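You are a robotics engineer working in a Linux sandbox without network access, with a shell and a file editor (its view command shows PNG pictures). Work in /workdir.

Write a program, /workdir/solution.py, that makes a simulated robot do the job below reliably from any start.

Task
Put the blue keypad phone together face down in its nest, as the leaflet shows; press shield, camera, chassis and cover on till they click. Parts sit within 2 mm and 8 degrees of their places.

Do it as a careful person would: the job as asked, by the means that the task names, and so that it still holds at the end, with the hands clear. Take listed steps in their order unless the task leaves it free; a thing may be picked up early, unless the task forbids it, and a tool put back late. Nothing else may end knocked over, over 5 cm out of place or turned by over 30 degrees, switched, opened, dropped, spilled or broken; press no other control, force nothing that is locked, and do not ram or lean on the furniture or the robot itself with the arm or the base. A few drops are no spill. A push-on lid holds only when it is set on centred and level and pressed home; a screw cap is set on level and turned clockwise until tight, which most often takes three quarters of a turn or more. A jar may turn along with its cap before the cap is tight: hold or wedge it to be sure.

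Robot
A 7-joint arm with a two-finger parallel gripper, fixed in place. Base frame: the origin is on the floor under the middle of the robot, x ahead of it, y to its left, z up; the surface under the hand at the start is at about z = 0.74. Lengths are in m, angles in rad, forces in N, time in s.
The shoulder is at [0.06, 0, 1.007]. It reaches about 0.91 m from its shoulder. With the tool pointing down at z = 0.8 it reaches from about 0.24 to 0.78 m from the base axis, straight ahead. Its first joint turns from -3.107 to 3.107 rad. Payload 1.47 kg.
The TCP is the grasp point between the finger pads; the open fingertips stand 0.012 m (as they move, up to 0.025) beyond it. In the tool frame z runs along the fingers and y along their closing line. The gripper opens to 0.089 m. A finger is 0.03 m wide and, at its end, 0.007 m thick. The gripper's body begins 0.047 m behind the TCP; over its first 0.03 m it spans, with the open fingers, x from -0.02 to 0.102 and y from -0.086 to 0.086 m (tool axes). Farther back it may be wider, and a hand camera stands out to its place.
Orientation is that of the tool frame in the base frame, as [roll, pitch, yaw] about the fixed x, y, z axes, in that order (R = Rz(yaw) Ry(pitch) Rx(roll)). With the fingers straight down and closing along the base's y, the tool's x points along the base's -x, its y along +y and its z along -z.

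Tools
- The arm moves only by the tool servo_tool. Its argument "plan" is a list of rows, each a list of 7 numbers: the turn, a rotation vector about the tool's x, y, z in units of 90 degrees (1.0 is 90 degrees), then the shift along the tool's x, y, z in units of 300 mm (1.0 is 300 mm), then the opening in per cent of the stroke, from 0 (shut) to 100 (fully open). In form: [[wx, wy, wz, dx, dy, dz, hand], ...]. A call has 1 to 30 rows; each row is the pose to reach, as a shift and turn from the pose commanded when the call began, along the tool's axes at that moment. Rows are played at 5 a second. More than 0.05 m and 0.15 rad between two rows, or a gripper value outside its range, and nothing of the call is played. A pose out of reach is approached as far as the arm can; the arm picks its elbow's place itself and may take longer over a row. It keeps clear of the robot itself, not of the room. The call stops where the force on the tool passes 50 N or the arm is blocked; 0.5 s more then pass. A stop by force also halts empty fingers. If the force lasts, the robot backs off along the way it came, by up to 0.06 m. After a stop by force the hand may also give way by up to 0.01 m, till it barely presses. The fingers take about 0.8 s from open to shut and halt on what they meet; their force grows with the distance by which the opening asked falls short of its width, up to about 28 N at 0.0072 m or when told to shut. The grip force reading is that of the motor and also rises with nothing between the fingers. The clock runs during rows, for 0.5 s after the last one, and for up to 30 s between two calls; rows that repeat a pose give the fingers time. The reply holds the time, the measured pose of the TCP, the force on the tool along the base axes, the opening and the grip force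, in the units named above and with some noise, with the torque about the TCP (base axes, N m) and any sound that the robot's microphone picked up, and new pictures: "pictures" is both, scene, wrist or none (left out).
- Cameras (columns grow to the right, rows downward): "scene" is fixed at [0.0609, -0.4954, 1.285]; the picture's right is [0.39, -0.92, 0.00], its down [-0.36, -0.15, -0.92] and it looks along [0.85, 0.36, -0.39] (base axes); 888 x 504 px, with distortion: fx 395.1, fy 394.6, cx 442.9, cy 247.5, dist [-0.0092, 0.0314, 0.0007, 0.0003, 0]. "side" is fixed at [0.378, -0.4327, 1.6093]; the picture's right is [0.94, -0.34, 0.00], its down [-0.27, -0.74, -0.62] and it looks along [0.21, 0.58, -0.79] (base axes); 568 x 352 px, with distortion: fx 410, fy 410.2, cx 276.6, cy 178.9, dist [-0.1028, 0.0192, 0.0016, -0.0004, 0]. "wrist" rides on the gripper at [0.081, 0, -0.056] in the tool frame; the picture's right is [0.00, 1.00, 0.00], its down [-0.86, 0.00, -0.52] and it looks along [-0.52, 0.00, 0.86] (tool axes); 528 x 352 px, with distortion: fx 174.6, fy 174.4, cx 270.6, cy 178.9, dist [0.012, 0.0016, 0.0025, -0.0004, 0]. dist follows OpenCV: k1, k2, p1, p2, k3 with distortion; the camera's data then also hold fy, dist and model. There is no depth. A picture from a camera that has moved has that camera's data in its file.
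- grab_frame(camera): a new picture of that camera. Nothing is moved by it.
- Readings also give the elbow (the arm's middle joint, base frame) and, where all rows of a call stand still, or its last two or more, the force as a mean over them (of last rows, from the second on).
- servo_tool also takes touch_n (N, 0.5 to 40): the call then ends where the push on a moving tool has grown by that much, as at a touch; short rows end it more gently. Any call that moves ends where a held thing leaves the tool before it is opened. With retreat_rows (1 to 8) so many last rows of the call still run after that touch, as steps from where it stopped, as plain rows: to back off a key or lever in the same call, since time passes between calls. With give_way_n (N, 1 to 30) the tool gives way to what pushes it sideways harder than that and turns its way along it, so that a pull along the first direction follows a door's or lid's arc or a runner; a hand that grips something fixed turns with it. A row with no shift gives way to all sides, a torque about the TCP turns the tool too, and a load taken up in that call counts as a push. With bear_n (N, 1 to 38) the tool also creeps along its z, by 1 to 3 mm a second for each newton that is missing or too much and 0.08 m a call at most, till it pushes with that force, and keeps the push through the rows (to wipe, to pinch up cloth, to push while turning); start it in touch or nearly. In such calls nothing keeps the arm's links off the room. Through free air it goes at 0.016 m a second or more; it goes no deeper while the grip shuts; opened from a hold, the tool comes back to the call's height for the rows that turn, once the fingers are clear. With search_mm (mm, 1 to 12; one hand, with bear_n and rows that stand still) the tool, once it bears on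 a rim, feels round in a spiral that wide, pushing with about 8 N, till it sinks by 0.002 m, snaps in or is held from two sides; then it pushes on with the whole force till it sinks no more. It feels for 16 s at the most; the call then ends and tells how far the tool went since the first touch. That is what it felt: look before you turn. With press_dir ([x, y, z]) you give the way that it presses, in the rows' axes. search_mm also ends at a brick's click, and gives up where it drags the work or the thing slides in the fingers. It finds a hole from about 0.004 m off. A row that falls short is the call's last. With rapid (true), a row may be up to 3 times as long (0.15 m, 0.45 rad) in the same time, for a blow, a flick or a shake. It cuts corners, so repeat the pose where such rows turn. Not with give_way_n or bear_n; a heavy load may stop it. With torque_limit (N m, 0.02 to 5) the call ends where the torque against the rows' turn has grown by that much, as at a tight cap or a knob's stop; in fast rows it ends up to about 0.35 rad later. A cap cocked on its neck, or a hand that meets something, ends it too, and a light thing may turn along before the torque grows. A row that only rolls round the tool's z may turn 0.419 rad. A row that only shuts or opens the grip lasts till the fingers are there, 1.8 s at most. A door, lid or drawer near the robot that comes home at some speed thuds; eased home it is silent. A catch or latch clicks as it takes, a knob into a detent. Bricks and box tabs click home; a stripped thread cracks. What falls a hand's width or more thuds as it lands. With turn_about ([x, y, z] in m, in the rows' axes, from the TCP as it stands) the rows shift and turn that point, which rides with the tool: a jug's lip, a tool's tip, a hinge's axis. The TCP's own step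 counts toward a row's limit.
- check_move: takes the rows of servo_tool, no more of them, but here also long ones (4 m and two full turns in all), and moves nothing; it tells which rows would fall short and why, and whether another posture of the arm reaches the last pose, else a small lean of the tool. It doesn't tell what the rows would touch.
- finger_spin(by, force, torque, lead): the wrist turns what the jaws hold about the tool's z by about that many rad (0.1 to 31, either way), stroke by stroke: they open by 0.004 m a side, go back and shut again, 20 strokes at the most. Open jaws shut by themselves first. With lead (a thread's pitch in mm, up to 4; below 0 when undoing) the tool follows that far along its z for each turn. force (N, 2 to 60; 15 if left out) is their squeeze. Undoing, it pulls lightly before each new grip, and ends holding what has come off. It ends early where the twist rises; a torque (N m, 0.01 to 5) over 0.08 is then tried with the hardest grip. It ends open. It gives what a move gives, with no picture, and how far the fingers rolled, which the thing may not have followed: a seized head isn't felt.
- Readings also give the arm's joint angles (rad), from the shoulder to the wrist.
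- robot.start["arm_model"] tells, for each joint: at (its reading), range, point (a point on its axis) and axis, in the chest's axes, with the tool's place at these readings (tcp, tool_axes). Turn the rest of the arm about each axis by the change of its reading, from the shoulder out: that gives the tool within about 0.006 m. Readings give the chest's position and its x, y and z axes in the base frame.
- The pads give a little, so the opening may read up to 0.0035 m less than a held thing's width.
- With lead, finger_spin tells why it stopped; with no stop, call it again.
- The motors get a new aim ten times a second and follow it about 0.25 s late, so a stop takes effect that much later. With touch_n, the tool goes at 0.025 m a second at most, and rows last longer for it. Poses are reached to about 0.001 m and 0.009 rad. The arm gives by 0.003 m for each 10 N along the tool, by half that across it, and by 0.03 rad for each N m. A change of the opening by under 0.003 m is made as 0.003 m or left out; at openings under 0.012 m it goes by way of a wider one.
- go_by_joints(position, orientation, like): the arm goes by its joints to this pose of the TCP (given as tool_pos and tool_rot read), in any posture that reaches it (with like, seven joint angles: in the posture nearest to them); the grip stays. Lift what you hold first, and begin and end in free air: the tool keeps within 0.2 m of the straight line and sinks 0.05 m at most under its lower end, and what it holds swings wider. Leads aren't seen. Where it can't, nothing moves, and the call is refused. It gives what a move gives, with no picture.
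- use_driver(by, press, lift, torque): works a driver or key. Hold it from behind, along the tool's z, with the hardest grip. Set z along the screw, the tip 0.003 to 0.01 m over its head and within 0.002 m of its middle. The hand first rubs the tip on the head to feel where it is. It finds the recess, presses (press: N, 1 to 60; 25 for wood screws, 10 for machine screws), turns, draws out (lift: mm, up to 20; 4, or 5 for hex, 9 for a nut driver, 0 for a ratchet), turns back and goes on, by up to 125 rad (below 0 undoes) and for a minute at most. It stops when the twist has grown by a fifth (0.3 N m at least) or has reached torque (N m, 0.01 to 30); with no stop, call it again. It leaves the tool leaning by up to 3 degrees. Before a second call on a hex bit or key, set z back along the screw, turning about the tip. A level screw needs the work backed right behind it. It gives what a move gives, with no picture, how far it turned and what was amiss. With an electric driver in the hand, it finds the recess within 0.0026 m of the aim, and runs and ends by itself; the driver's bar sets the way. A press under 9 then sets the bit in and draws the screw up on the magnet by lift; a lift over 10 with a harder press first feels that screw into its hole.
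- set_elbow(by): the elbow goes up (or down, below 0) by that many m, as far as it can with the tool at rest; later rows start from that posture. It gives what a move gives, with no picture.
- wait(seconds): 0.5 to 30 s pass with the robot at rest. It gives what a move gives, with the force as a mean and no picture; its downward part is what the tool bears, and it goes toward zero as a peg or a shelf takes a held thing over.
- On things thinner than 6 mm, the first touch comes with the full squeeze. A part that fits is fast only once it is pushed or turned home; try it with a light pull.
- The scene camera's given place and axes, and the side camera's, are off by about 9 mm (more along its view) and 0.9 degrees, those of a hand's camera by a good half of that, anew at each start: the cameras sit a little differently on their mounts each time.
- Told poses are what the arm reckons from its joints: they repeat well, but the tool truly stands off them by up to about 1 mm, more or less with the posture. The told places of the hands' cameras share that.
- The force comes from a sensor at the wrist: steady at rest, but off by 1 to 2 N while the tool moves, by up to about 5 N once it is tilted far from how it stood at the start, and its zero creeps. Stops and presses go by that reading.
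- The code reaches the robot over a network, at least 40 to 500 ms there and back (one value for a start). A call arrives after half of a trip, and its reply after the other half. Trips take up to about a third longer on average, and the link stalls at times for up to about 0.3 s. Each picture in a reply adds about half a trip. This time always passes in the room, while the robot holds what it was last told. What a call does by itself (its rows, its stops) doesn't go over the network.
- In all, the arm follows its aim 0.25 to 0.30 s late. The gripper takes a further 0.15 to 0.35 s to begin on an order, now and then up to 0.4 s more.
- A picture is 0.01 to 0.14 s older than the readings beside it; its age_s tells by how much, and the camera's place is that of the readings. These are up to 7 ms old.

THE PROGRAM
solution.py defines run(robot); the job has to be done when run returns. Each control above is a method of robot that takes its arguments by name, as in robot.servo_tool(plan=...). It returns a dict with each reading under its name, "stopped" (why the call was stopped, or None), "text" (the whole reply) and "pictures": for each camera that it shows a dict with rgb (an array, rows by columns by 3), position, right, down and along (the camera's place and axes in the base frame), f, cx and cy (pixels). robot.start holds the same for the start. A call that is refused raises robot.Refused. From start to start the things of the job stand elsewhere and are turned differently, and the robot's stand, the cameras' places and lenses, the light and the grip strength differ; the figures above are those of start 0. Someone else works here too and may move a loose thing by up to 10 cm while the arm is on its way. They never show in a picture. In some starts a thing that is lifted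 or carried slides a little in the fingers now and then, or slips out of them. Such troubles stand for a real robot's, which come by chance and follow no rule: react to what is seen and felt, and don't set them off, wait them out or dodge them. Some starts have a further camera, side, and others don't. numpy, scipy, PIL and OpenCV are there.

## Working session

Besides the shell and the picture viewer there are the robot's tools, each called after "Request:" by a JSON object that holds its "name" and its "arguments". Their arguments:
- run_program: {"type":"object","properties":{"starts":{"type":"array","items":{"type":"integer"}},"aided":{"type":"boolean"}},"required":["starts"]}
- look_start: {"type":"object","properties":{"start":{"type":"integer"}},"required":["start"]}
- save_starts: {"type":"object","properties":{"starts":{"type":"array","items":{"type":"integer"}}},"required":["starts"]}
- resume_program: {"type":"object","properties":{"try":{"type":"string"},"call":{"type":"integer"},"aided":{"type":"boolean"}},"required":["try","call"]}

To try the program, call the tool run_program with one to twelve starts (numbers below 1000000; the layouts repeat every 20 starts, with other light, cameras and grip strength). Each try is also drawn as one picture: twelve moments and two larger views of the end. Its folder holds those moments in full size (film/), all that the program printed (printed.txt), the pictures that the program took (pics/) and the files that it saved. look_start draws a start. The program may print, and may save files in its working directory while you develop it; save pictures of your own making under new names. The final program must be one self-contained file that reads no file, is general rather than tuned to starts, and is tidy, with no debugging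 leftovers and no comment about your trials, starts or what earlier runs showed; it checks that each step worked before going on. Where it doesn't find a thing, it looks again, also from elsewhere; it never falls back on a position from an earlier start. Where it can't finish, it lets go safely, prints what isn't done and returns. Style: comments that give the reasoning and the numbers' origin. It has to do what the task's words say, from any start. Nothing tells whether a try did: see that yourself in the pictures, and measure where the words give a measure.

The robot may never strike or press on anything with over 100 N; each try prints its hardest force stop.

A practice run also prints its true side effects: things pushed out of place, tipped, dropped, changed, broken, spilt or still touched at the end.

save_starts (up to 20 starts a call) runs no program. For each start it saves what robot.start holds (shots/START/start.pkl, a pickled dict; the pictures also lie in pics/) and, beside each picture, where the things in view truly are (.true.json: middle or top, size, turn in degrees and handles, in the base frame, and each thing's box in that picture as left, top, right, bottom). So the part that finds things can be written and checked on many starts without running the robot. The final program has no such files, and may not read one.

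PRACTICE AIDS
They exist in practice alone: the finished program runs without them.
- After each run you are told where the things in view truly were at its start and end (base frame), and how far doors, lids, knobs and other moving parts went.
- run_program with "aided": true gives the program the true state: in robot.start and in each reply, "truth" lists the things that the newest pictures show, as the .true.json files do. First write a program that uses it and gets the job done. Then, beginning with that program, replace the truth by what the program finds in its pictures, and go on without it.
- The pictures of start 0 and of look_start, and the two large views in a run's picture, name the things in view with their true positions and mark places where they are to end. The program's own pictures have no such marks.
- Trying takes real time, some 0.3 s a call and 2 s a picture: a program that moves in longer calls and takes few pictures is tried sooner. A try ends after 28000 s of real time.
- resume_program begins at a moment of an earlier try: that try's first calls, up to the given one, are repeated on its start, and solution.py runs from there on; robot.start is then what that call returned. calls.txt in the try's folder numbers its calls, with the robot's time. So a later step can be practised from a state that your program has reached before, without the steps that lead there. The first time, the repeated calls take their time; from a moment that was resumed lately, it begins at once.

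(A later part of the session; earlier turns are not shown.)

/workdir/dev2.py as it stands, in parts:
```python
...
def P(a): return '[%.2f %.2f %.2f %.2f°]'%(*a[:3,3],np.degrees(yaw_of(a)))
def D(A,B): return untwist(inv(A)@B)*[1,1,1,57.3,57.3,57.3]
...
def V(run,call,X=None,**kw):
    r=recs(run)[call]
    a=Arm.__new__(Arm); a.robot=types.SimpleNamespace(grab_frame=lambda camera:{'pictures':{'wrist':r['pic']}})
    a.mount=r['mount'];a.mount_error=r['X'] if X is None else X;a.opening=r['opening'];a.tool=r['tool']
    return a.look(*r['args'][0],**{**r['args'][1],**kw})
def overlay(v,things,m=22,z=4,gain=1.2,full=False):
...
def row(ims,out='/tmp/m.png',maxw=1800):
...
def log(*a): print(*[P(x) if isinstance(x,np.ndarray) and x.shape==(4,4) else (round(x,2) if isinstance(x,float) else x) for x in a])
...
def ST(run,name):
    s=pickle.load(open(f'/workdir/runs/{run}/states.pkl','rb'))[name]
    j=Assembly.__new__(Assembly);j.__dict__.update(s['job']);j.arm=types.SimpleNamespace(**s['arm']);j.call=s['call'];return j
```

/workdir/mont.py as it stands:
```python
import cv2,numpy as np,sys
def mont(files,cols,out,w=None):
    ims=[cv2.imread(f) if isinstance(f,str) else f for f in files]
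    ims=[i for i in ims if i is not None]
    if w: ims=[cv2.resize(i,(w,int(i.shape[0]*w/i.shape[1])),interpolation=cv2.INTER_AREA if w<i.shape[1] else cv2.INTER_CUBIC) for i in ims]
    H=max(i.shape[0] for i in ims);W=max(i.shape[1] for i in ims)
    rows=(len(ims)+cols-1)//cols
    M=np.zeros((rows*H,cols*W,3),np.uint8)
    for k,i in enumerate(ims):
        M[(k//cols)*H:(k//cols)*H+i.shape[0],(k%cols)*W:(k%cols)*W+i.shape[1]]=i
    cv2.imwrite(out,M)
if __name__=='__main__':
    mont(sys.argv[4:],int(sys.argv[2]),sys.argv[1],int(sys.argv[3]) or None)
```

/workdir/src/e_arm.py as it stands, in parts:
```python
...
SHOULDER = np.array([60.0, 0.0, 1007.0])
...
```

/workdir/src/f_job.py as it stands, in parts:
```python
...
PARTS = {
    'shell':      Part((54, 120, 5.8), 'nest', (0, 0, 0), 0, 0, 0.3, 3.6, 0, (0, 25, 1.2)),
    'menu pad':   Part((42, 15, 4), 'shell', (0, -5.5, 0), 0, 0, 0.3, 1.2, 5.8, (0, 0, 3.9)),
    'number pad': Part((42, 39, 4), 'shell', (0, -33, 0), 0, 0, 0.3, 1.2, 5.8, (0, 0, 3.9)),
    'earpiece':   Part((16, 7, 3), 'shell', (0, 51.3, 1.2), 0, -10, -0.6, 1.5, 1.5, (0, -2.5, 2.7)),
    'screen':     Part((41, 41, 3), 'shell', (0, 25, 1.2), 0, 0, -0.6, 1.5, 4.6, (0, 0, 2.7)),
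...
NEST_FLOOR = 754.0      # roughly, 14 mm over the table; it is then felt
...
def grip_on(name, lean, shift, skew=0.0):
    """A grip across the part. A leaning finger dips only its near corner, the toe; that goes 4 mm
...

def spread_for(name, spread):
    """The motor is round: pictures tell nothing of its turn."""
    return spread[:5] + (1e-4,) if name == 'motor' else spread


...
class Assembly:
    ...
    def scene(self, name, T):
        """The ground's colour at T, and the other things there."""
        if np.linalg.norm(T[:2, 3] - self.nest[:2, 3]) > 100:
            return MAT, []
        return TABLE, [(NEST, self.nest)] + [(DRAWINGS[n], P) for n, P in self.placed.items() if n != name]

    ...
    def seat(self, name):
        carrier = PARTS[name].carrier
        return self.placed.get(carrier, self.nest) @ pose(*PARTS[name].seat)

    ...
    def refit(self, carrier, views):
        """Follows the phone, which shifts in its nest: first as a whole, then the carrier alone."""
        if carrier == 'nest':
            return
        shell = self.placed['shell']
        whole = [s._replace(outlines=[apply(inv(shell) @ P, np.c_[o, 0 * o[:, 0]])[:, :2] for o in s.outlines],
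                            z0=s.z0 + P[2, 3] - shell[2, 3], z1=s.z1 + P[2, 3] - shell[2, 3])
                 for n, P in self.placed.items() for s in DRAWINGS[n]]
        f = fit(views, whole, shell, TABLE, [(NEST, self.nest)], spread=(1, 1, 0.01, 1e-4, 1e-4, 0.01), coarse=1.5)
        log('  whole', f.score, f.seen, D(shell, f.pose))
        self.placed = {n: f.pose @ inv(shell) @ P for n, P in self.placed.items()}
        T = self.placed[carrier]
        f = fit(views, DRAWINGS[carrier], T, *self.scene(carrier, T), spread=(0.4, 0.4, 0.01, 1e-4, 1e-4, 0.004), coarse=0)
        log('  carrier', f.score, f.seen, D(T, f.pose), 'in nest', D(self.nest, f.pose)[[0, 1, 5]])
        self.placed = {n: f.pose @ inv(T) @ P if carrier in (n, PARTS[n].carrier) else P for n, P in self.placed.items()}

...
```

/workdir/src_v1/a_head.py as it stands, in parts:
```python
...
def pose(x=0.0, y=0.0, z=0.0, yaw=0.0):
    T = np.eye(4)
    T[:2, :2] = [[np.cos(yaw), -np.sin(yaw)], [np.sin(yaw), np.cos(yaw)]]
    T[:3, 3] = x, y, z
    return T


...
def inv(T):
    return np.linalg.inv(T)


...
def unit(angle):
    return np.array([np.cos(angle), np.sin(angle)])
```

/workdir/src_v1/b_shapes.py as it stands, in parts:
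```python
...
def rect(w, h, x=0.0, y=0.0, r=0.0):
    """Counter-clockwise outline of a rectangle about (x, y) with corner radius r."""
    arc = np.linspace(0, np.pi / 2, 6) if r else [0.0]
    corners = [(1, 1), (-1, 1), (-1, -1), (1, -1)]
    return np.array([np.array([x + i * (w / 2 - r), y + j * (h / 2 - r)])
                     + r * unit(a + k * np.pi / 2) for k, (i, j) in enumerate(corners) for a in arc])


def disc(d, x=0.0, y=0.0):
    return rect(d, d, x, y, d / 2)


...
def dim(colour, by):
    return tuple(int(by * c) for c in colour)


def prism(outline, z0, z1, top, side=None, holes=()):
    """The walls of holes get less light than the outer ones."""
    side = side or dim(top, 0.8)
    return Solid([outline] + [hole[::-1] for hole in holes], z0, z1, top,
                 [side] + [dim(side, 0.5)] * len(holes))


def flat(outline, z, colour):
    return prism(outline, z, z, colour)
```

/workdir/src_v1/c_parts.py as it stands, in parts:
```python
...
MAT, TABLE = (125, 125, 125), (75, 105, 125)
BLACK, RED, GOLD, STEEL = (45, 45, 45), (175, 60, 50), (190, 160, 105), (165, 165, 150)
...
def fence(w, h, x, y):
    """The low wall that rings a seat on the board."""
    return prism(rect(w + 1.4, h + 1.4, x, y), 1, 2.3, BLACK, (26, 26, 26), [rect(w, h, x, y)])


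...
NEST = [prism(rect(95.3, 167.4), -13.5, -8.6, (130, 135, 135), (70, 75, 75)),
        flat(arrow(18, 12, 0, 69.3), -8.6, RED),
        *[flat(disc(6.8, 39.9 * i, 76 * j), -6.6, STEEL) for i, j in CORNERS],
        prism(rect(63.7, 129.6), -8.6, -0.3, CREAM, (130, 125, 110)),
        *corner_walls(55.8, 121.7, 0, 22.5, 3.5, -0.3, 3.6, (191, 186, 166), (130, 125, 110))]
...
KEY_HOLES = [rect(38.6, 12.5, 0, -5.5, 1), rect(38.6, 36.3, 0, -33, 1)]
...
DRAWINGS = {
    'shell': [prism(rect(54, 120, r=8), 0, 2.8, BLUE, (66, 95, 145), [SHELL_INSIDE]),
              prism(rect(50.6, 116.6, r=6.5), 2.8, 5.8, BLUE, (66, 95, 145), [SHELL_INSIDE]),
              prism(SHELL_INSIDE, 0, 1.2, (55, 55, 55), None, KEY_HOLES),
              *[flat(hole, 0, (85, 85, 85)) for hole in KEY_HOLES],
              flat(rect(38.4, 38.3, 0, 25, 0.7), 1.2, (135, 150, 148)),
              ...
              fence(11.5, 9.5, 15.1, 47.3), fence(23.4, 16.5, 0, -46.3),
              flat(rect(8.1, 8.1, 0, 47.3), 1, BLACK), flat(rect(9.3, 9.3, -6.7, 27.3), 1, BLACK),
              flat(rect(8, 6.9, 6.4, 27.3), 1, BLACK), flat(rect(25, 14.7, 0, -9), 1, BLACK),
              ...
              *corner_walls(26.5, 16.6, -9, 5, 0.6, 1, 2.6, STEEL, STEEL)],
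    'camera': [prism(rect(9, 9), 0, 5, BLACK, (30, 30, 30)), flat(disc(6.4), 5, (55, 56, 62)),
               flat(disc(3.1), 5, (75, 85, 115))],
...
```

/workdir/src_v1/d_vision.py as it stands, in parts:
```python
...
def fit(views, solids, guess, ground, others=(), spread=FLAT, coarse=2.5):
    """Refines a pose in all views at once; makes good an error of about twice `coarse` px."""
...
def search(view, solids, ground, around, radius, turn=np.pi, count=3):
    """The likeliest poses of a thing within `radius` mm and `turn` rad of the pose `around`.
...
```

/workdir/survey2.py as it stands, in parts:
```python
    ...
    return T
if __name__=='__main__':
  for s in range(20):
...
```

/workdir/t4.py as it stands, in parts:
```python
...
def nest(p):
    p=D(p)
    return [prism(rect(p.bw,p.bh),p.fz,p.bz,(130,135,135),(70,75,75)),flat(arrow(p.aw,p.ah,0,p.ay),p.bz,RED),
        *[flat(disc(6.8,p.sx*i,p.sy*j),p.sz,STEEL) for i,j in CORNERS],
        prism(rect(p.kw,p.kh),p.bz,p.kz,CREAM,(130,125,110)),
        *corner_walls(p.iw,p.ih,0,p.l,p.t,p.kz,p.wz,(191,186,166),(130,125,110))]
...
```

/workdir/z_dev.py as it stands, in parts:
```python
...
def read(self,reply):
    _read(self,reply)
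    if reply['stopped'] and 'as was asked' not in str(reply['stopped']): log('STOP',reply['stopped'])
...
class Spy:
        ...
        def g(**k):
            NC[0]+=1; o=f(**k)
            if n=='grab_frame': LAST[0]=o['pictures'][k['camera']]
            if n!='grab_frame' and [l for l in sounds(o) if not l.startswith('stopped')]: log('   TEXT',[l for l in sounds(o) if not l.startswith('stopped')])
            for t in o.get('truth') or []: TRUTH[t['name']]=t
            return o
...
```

View /tmp/m.png

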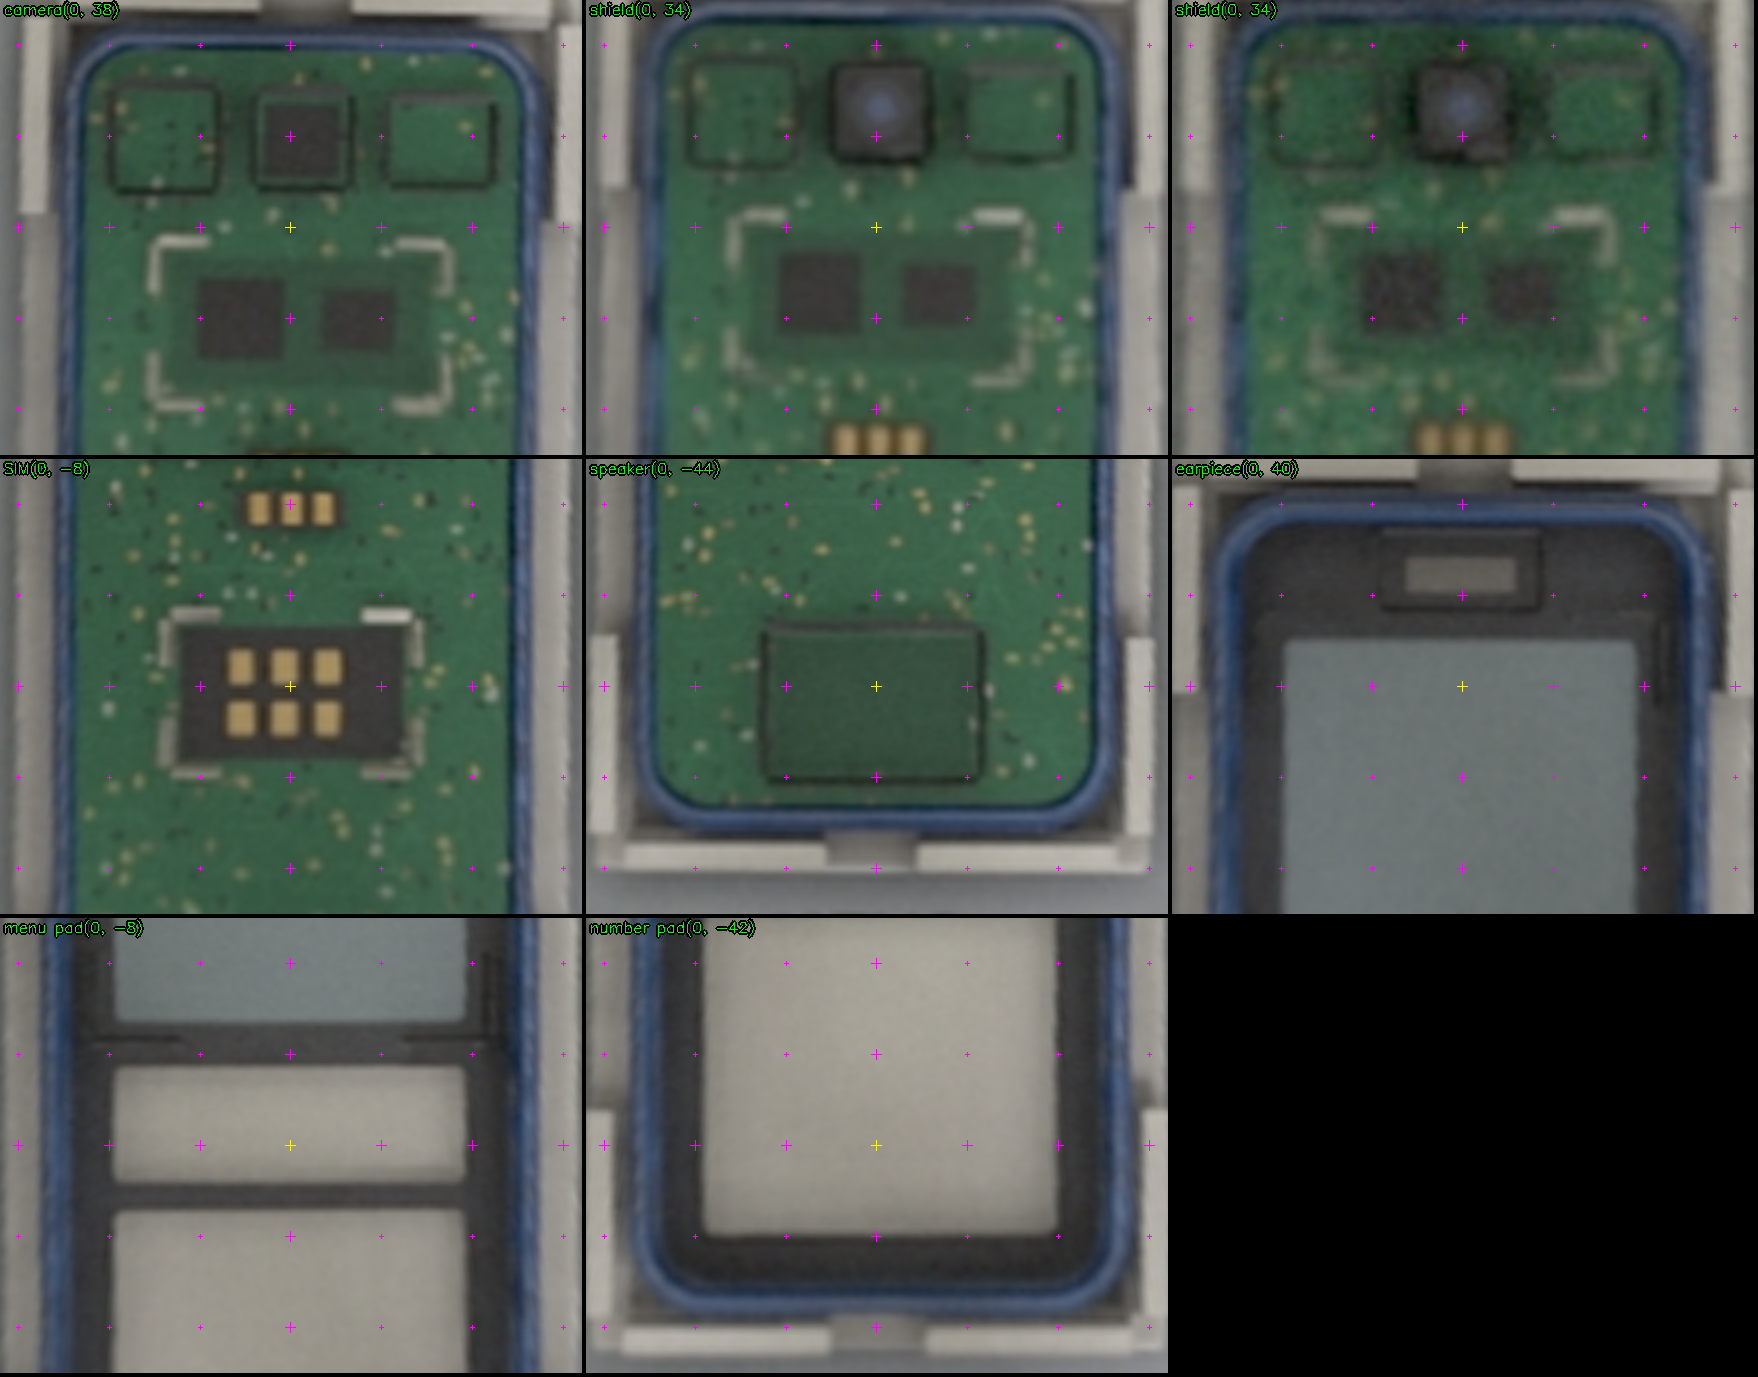

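```bash
cd /workdir && python - <<'EOF'
p='src/c_parts.py';s=open(p).read()
s=s.replace("return prism(rect(w + 1.4, h + 1.4, x, y), 1, 2.3, BLACK, (26, 26, 26), [rect(w, h, x, y)])","return prism(rect(w + 1.4, h + 1.4, x, y), 1, 2.3, (52, 55, 52), (32, 32, 32), [rect(w, h, x, y)])")
s=s.replace("*[flat(hole, 0, (85, 85, 85)) for hole in KEY_HOLES],","*[flat(hole, 0.2, (105, 105, 100)) for hole in KEY_HOLES],")
s=s.replace("""              flat(rect(8.1, 8.1, 0, 47.3), 1, BLACK),""","""              flat(rect(28.6, 14.6, 0, 27.2), 1, (45, 78, 55)), flat(rect(23, 16, 0, -46.3), 1, (45, 78, 55)),
              flat(rect(8.1, 8.1, 0, 47.3), 1, BLACK),""")
s=s.replace("""'camera': [prism(rect(9, 9), 0, 5, BLACK, (30, 30, 30)), flat(disc(6.4), 5, (55, 56, 62)),""","""'camera': [prism(rect(9, 9), 0, 5, (58, 56, 58), (30, 30, 30)), flat(disc(6.4), 5, (60, 60, 68)),""")
open(p,'w').write(s)
p='src/f_job.py';s=open(p).read()
s=s.replace("def spread_for(","""def seated(name):
    \"\"\"The drawing of a part with the dark gap that rings it in its seat.\"\"\"
    w, h, _ = PARTS[name].size
    return [flat(rect(w + 1.6, h + 1.6, r=5 if name in ('motor', 'board') else 0), 0.1, (30, 30, 30)), *DRAWINGS[name]]


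def spread_for(""")
s=s.replace("[(DRAWINGS[n], P) for n, P in self.placed.items() if n != name]","[(seated(n), P) for n, P in self.placed.items() if n != name]")
s=s.replace("for n, P in self.placed.items() for s in DRAWINGS[n]]","for n, P in self.placed.items() for s in seated(n)]")
s=s.replace("f = fit(views, DRAWINGS[carrier], T,","f = fit(views, seated(carrier), T,")
open(p,'w').write(s)
EOF
cat > t10.py <<'EOF'
from dev2 import *
import dev2,copy
dev2.log=lambda *a: got.append(a)
rng=np.random.default_rng(0)
for run in sys.argv[1:]:
  for name in list(PARTS)[1:]:
    j0=ST(run,name);v=V(run,j0.call+2);c=PARTS[name].carrier
    base=j0.seat(name);out=[];t=time.time()
    for k in range(4):
        j=ST(run,name);got=[]
        d=np.eye(4) if k==0 else j.nest@pose(*(1.0*unit(k*2.1)),0,0.006*(k-2))@inv(j.nest)
        j.placed={n:d@T for n,T in j.placed.items()}
        j.refit(c,[v]);out.append(D(base,j.seat(name))[[0,1,5]])
        if k==0: g=got
    out=np.array(out)
    print('%-11s'%name,'%.2f %.2f'%(g[0][1],g[1][1]),'2nd',g[1][3][[0,1,5]],'seat',out[0],'spread',np.ptp(out,0),'%.1fs'%((time.time()-t)/4))
EOF
python t10.py 014_start2 014_start7
```

```text
menu pad    0.72 0.72 2nd [ 0.01 -0.01 -0.01] seat [-0.12 -0.23  0.08] spread [0.03 0.02 0.05] 0.4s
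number pad  0.63 0.61 2nd [ 0.07 -0.08 -0.12] seat [ 0.32 -0.47  0.25] spread [0.02 0.01 0.03] 0.4s
earpiece    0.76 0.72 2nd [-0.08  0.1  -0.02] seat [-0.52  0.44  0.28] spread [0.11 0.03 0.17] 0.4s
screen      0.81 0.80 2nd [-0.08  0.04 -0.14] seat [ 0.38 -0.   -0.25] spread [0.03 0.03 0.02] 0.6s
board       0.83 0.82 2nd [ 0.05 -0.06 -0.09] seat [ 0.13 -0.25  0.23] spread [0.09 0.04 0.15] 0.5s
camera      0.61 0.73 2nd [ 0.09 -0.06 -0.2 ] seat [ 0.81  0.39 -0.32] spread [0.11 0.04 0.12] 0.7s
shield      0.71 0.74 2nd [-0.07  0.02  0.18] seat [ 0.14 -0.66 -0.16] spread [0.04 0.06 0.08] 0.7s
motor       0.67 0.74 2nd [-0.03  0.02 -0.03] seat [ 0.19  0.62 -0.25] spread [0.03 0.02 0.03] 0.9s
torch       0.64 0.72 2nd [-0.01  0.02  0.05] seat [-0.09 -0.22 -0.03] spread [0.08 0.03 0.09] 1.0s
SIM         0.75 0.78 2nd [ 0.03  0.   -0.14] seat [0.05 0.27 0.06] spread [0.01 0.   0.05] 0.9s
speaker     0.36 0.45 2nd [ 0.22  0.4  -0.17] seat [-0.57  0.1   0.07] spread [1.97 3.11 1.26] 0.9s
chassis     0.62 0.47 2nd [-0.26  0.16  0.18] seat [ 0.42  0.93 -0.53] spread [0.05 0.58 0.27] 1.0s
battery     0.66 0.66 2nd [-0.05 -0.02 -0.01] seat [-0.18  0.38 -0.11] spread [0.03 0.01 0.02] 1.2s
cover       0.74 0.75 2nd [0.01 0.04 0.03] seat [-0.23 -0.76  0.17] spread [0.01 0.01 0.03] 1.3s
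menu pad    0.69 0.69 2nd [-0.   -0.01 -0.01] seat [-0.9  -0.5  -0.03] spread [0.01 0.03 0.01] 0.4s
number pad  0.75 0.75 2nd [ 0.01 -0.01  0.01] seat [-0.07 -0.48  0.03] spread [0.04 0.01 0.04] 0.3s
earpiece    0.80 0.76 2nd [ 0.09  0.01 -0.02] seat [ 1.41  0.31 -0.16] spread [0.06 0.04 0.03] 0.4s
screen      0.86 0.83 2nd [-0.02 -0.02  0.02] seat [-0.54 -0.13  0.03] spread [0.02 0.04 0.02] 0.4s
board       0.85 0.83 2nd [ 0.04 -0.07  0.  ] seat [ 0.35 -0.38 -0.08] spread [0.01 0.03 0.01] 0.5s
camera      0.65 0.73 2nd [ 0.02 -0.11  0.07] seat [ 0.19  0.11 -0.1 ] spread [0.04 0.03 0.03] 0.7s
shield      0.74 0.75 2nd [ 0.06 -0.2  -0.08] seat [-0.34 -0.7   0.21] spread [0.09 0.21 0.18] 0.7s
motor       0.63 0.70 2nd [-0.03  0.07  0.09] seat [ 1.27  2.23 -0.51] spread [0.02 0.01 0.02] 0.9s
torch       0.62 0.71 2nd [-0.05 -0.08  0.2 ] seat [-0.19 -0.77 -0.11] spread [0.04 0.01 0.04] 1.0s
SIM         0.71 0.78 2nd [0.04 0.03 0.23] seat [-1.43 -0.09  0.38] spread [0.01 0.01 0.02] 0.9s
speaker     0.24 0.43 2nd [0.23 0.1  0.08] seat [-0.29 -0.11  0.02] spread [1.28 2.89 0.57] 0.9s
chassis     0.67 0.52 2nd [ 0.04  0.32 -0.01] seat [ 1.23  0.51 -0.09] spread [0.05 0.3  0.19] 0.9s
battery     0.56 0.57 2nd [ 0. -0.  0.] seat [-0.71 -0.72  0.38] spread [0.01 0.01 0.02] 1.0s
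cover       0.67 0.67 2nd [-0.01 -0.04 -0.07] seat [ 0.58  0.14 -0.15] spread [0.11 0.03 0.17] 1.2s
```

```bash
cd /workdir && cat > t9.py <<'EOF'
from dev2 import *
ims=[]
j=ST('014_start7','cover')
v=V('014_start7',537);T=pose(382.38,739.84,753.39,np.radians(52.78))
ims.append(overlay(v,[(DRAWINGS['cover'],T)],z=2,full=True))
v2=V('014_start7',539);print(P(v2.camera),P(j.spots['cover'][1]),v2.camera[:2,3]-j.spots['cover'][1][:2,3], np.linalg.norm(v2.camera[:2,3]-j.spots['cover'][1][:2,3]))
for run,c,h in (('014_start15',3,.4),('014_start15',5,1.1),('014_start19',3,.4),('014_start19',5,1.1),('014_start19',7,-.3),('014_start19',9,1.8),('014_start19',11,-1),('014_start2',3,.4),('014_start7',3,.4),('013_start1',3,.4)):
    v=V(run,c);t=time.time()
    around = pose(*(SHOULDER[:2] + 500 * unit(h)), NEST_FLOOR)
    c_=search(v, NEST, TABLE, around, 500)
    fits=[fit([v],NEST,T,TABLE,spread=(20,20,20,1e-4,1e-4,.3)) for _,T in c_]
    print(run,c,[(round(s,2),round(f.score,2),round(f.seen,2),P(f.pose)) for (s,_),f in zip(c_,fits)],round(time.time()-t,1))
    if c==3 and '19' in run: ims.append(overlay(v,[(NEST,fits[0].pose)]))
row(ims,maxw=1800)
EOF
python t9.py
```

```text
[184.40 600.87 855.89 33.90°] [238.09 558.48 753.39 55.36°] [-53.69  42.39] 68.40757815084527
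014_start15 3 [(0.5, 0.66, 1.0, '[524.84 449.27 737.33 135.39°]'), (0.49, 0.69, 1.0, '[524.86 449.37 737.28 -44.61°]'), (0.44, 0.31, 1.0, '[815.48 139.69 750.72 135.53°]')] 0.5
014_start15 5 [(0.5, 0.69, 1.0, '[524.71 452.25 737.23 -44.72°]'), (0.49, 0.69, 1.0, '[524.72 452.61 736.81 135.19°]'), (0.4, -0.12, 0.74, '[697.29 566.70 753.20 -133.27°]')] 0.5
014_start19 3 [(0.49, 0.59, 1.0, '[489.98 552.80 743.11 134.57°]'), (0.48, 0.61, 1.0, '[490.01 553.04 742.94 -45.42°]'), (0.47, 0.29, 0.98, '[754.99 578.05 753.43 136.99°]')] 0.5
014_start19 5 [(0.49, 0.61, 1.0, '[493.08 553.62 743.27 134.93°]'), (0.48, 0.62, 1.0, '[492.91 552.81 743.97 -44.98°]'), (0.4, -0.17, 0.74, '[693.06 537.76 773.50 -134.00°]')] 0.5
014_start19 7 [(0.39, 0.29, 1.0, '[787.10 190.37 746.40 44.88°]'), (0.38, 0.31, 1.0, '[783.97 240.66 750.26 134.92°]'), (0.38, 0.07, 1.0, '[832.07 273.60 724.37 -45.25°]')] 0.5
014_start19 9 [(0.35, 0.07, 0.99, '[381.99 -6.56 773.00 -45.89°]'), (0.32, 0.21, 1.0, '[-9.77 441.30 741.83 44.81°]'), (0.32, 0.21, 1.0, '[-12.89 444.79 743.37 -135.24°]')] 0.6
014_start19 11 [(0.32, 0.14, 1.0, '[393.26 -20.59 774.62 -45.21°]'), (0.31, 0.18, 1.0, '[588.24 -416.98 759.02 39.13°]'), (0.3, 0.23, 1.0, '[587.78 -419.05 753.41 -140.03°]')] 0.5
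014_start2 3 [(0.74, 0.79, 1.0, '[630.30 93.29 755.27 -90.03°]'), (0.71, 0.78, 1.0, '[630.07 93.32 755.23 89.89°]'), (0.45, 0.19, 1.0, '[804.86 -89.84 802.21 73.90°]')] 0.6
014_start7 3 [(0.75, 0.78, 1.0, '[515.69 449.15 762.18 -44.47°]'), (0.75, 0.77, 1.0, '[515.76 449.40 761.91 135.55°]'), (0.42, 0.05, 0.67, '[787.90 478.67 795.41 139.29°]')] 0.5
013_start1 3 [(0.62, 0.68, 1.0, '[485.86 483.25 753.67 -45.24°]'), (0.6, 0.66, 1.0, '[485.89 483.64 753.22 134.67°]'), (0.45, 0.13, 0.9, '[729.62 505.85 797.52 143.77°]')] 0.5
```

View /tmp/m.png

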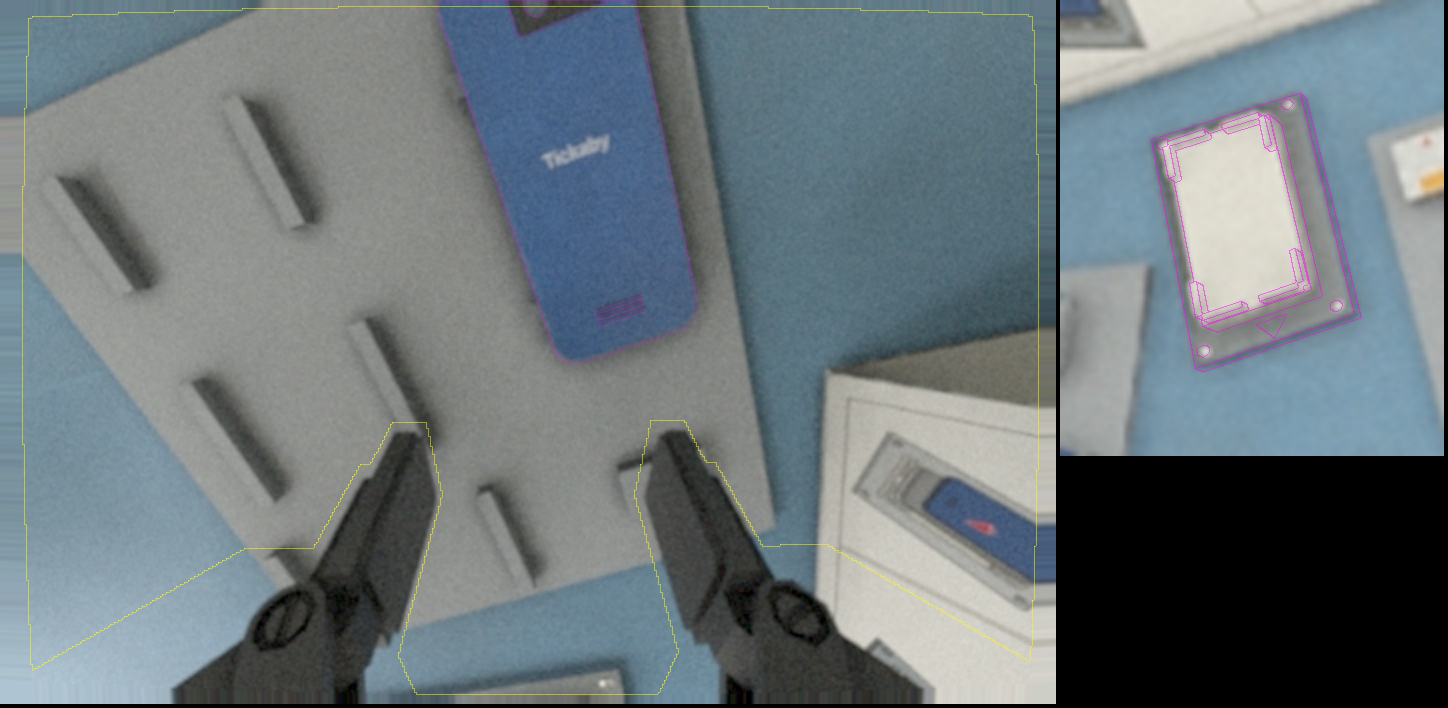

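```bash
cd /workdir && cat > t11.py <<'EOF'
from dev2 import *
import re,os
def triples(run):
    L=open(f'runs/{run}/log.txt').read()
    for name in PARTS:
        c=[[int(os.path.basename(f)[3:6]) for f in sorted(glob.glob(f'runs/{run}/ov_*_{name.replace(" ","-")}_{k}0.jpg'))] for k in 'cde']
        if not all(c): continue
        g=re.findall(rf'grip {name} ([-\d.]+) ([-\d.]+) ([-\d.]+)',L)[-1]
        yield name,[x[-1] for x in c],grip_on(name,*map(float,g))
def shaded(name,grip,k):
    f=k if grip.width<17 else 1
    return [s._replace(top=dim(s.top,f)) for s in DRAWINGS[name]]
if __name__=='__main__':
  res={}
  for run in ('014_start2','014_start7'):
    for name,(c,d,e),grip in triples(run):
        j=ST(run,name);held=inv(grip.tool);out=[]
        for k in (1,0.3):
            if k!=1 and grip.width>17: continue
            solids=shaded(name,grip,k)
            ax=0 if PARTS[name].turn else 1
            sp=[0.01,0.01,0.01,1e-4,1e-4,1e-4];sp[ax]=3
            sp0=list(sp);sp0[1-ax]=0.5;sp0[5]=0.01
            v=V(run,c);f0=fit([v],solids,v.tool@held,MAT,spread=sp0,coarse=1.5)
            sight=inv(v.tool)@f0.pose;o=[round(f0.score,2),round(D(v.tool@held,f0.pose)[ax],2)]
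            for call in (d,e):
                v=V(run,call);T=v.tool@sight;r=[]
                for off in (0,-3,3):
                    G=T@pose(*(off*np.eye(2)[ax]))
                    f=fit([v],solids,G,*j.scene(name,T),spread=np.array(sp)*(np.arange(6)==ax)*3+np.array(sp),coarse=2.5);r.append(D(T,f.pose)[ax])
                    if off==0: s=f.score
                o+=[round(s,2),np.array(r)]
            print('%-10s'%name,k,*o)
EOF
python t11.py
```

```text
shell      1 0.58 -0.72 0.72 [-0.06 -0.08 -0.05] 0.54 [0.14 0.13 0.49]
menu pad   1 0.58 1.38 0.32 [0.04 0.04 0.04] 0.3 [ 0.32 -2.76  0.3 ]
number pad 1 0.91 -0.56 0.91 [0.02 0.02 0.02] 0.86 [0.06 0.04 0.1 ]
earpiece   1 0.82 0.63 0.79 [-1.3  -1.34  1.32] 0.84 [ 0.16 -0.16  3.18]
earpiece   0.3 0.5 0.65 0.94 [-1.25 -1.32  0.93] 0.5 [ 0.57 -0.03  4.57]
screen     1 0.72 -0.05 0.71 [-0.57 -1.31  0.67] 0.57 [-0.65 -0.68 -0.35]
board      1 0.66 -0.88 0.74 [ 0.03 -0.    0.05] 0.62 [-0.02 -0.08  0.03]
camera     1 0.69 -0.83 0.61 [1.43 0.78 1.52] 0.27 [ 1.11 -8.07  4.13]
camera     0.3 0.65 -0.74 0.83 [1.33 1.29 1.3 ] 0.83 [0.95 0.99 3.53]
shield     1 0.51 -0.4 -0.11 [-0.92 -4.76  0.71] 0.79 [ 0.51 -0.08  0.59]
motor      1 0.48 0.19 0.65 [0.31 0.32 0.32] 0.33 [-1.33 -1.68  3.37]
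motor      0.3 0.74 0.19 0.83 [0.31 0.31 0.32] 0.68 [-1.49 -1.74  0.72]
torch      1 -0.23 -0.71 -0.53 [-0.56 -0.58 -0.59] 0.27 [ 0.85 -3.82  0.95]
torch      0.3 0.88 -0.75 0.75 [-0.52 -0.52 -0.52] 0.79 [ 0.86 -0.39  0.96]
SIM        1 0.61 0.5 0.56 [-0.18 -0.18 -0.17] 0.8 [-0.27 -0.35 -0.26]
speaker    1 0.79 -1.4 0.79 [-0.41 -0.41 -0.41] 0.5 [ 0.01 -0.17  0.19]
chassis    1 0.78 -0.97 0.74 [0.13 0.13 0.14] 0.73 [ 0.   -0.07  0.01]
battery    1 0.7 -1.2 0.79 [-0.02 -0.01 -0.01] 0.83 [-0.04 -0.04 -0.03]
cover      1 0.7 0.35 0.67 [-0.   -0.12  0.04] 0.64 [-0.1  -0.41  2.02]
shell      1 0.48 -0.22 0.64 [ 0.05 -0.01  0.27] 0.49 [0.66 0.58 1.25]
menu pad   1 0.57 1.06 0.3 [-0.02 -0.01 -0.02] 0.25 [0.17 0.17 0.19]
number pad 1 0.93 -0.31 0.94 [-0. -0. -0.] 0.88 [0.06 0.06 0.07]
earpiece   1 0.46 1.32 0.56 [-1.25 -1.62  0.14] 0.85 [ 0.03 -0.17  1.5 ]
earpiece   0.3 0.77 1.29 0.76 [ 0.1  -1.32  0.66] 0.57 [ 0.35 -0.12  3.79]
screen     1 0.78 1.6 0.86 [-0.21 -0.2  -0.2 ] 0.69 [-0.06 -0.08 -0.02]
board      1 0.62 0.21 0.68 [ 0.01 -0.07  0.39] 0.62 [ 0.01 -0.03  0.15]
camera     1 0.5 0.67 0.78 [ 0.18 -0.52  0.34] 0.15 [0.05 0.15 3.26]
camera     0.3 0.68 0.7 0.89 [0.29 0.17 0.34] 0.68 [0.03 0.04 2.45]
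shield     1 0.57 0.75 0.62 [-0.85 -2.22 -0.56] 0.77 [-0.45 -0.84 -0.27]
motor      1 0.37 0.1 0.41 [0.52 0.51 0.53] 0.68 [-0.23 -0.33  3.2 ]
motor      0.3 0.66 0.09 0.59 [0.56 0.55 0.56] 0.7 [-0.19 -0.38  0.92]
torch      1 -0.21 -1.45 -0.5 [-0.51 -0.51 -0.49] 0.26 [ 1.6  -4.15  2.12]
torch      0.3 0.71 -1.54 0.67 [-0.4  -0.41 -0.4 ] 0.62 [ 1.65 -3.99  2.1 ]
SIM        1 0.67 0.64 0.63 [-0.37 -0.36 -0.35] 0.81 [-0.35 -0.42 -0.32]
speaker    1 0.81 0.72 0.73 [-0.66 -0.73 -0.71] 0.64 [ 0.02 -0.13  0.17]
chassis    1 0.62 0.65 0.72 [0.11 0.1  0.13] 0.57 [0.1  0.05 0.17]
battery    1 0.69 0.61 0.76 [0.   0.02 0.  ] 0.83 [0.05 0.06 0.07]
```

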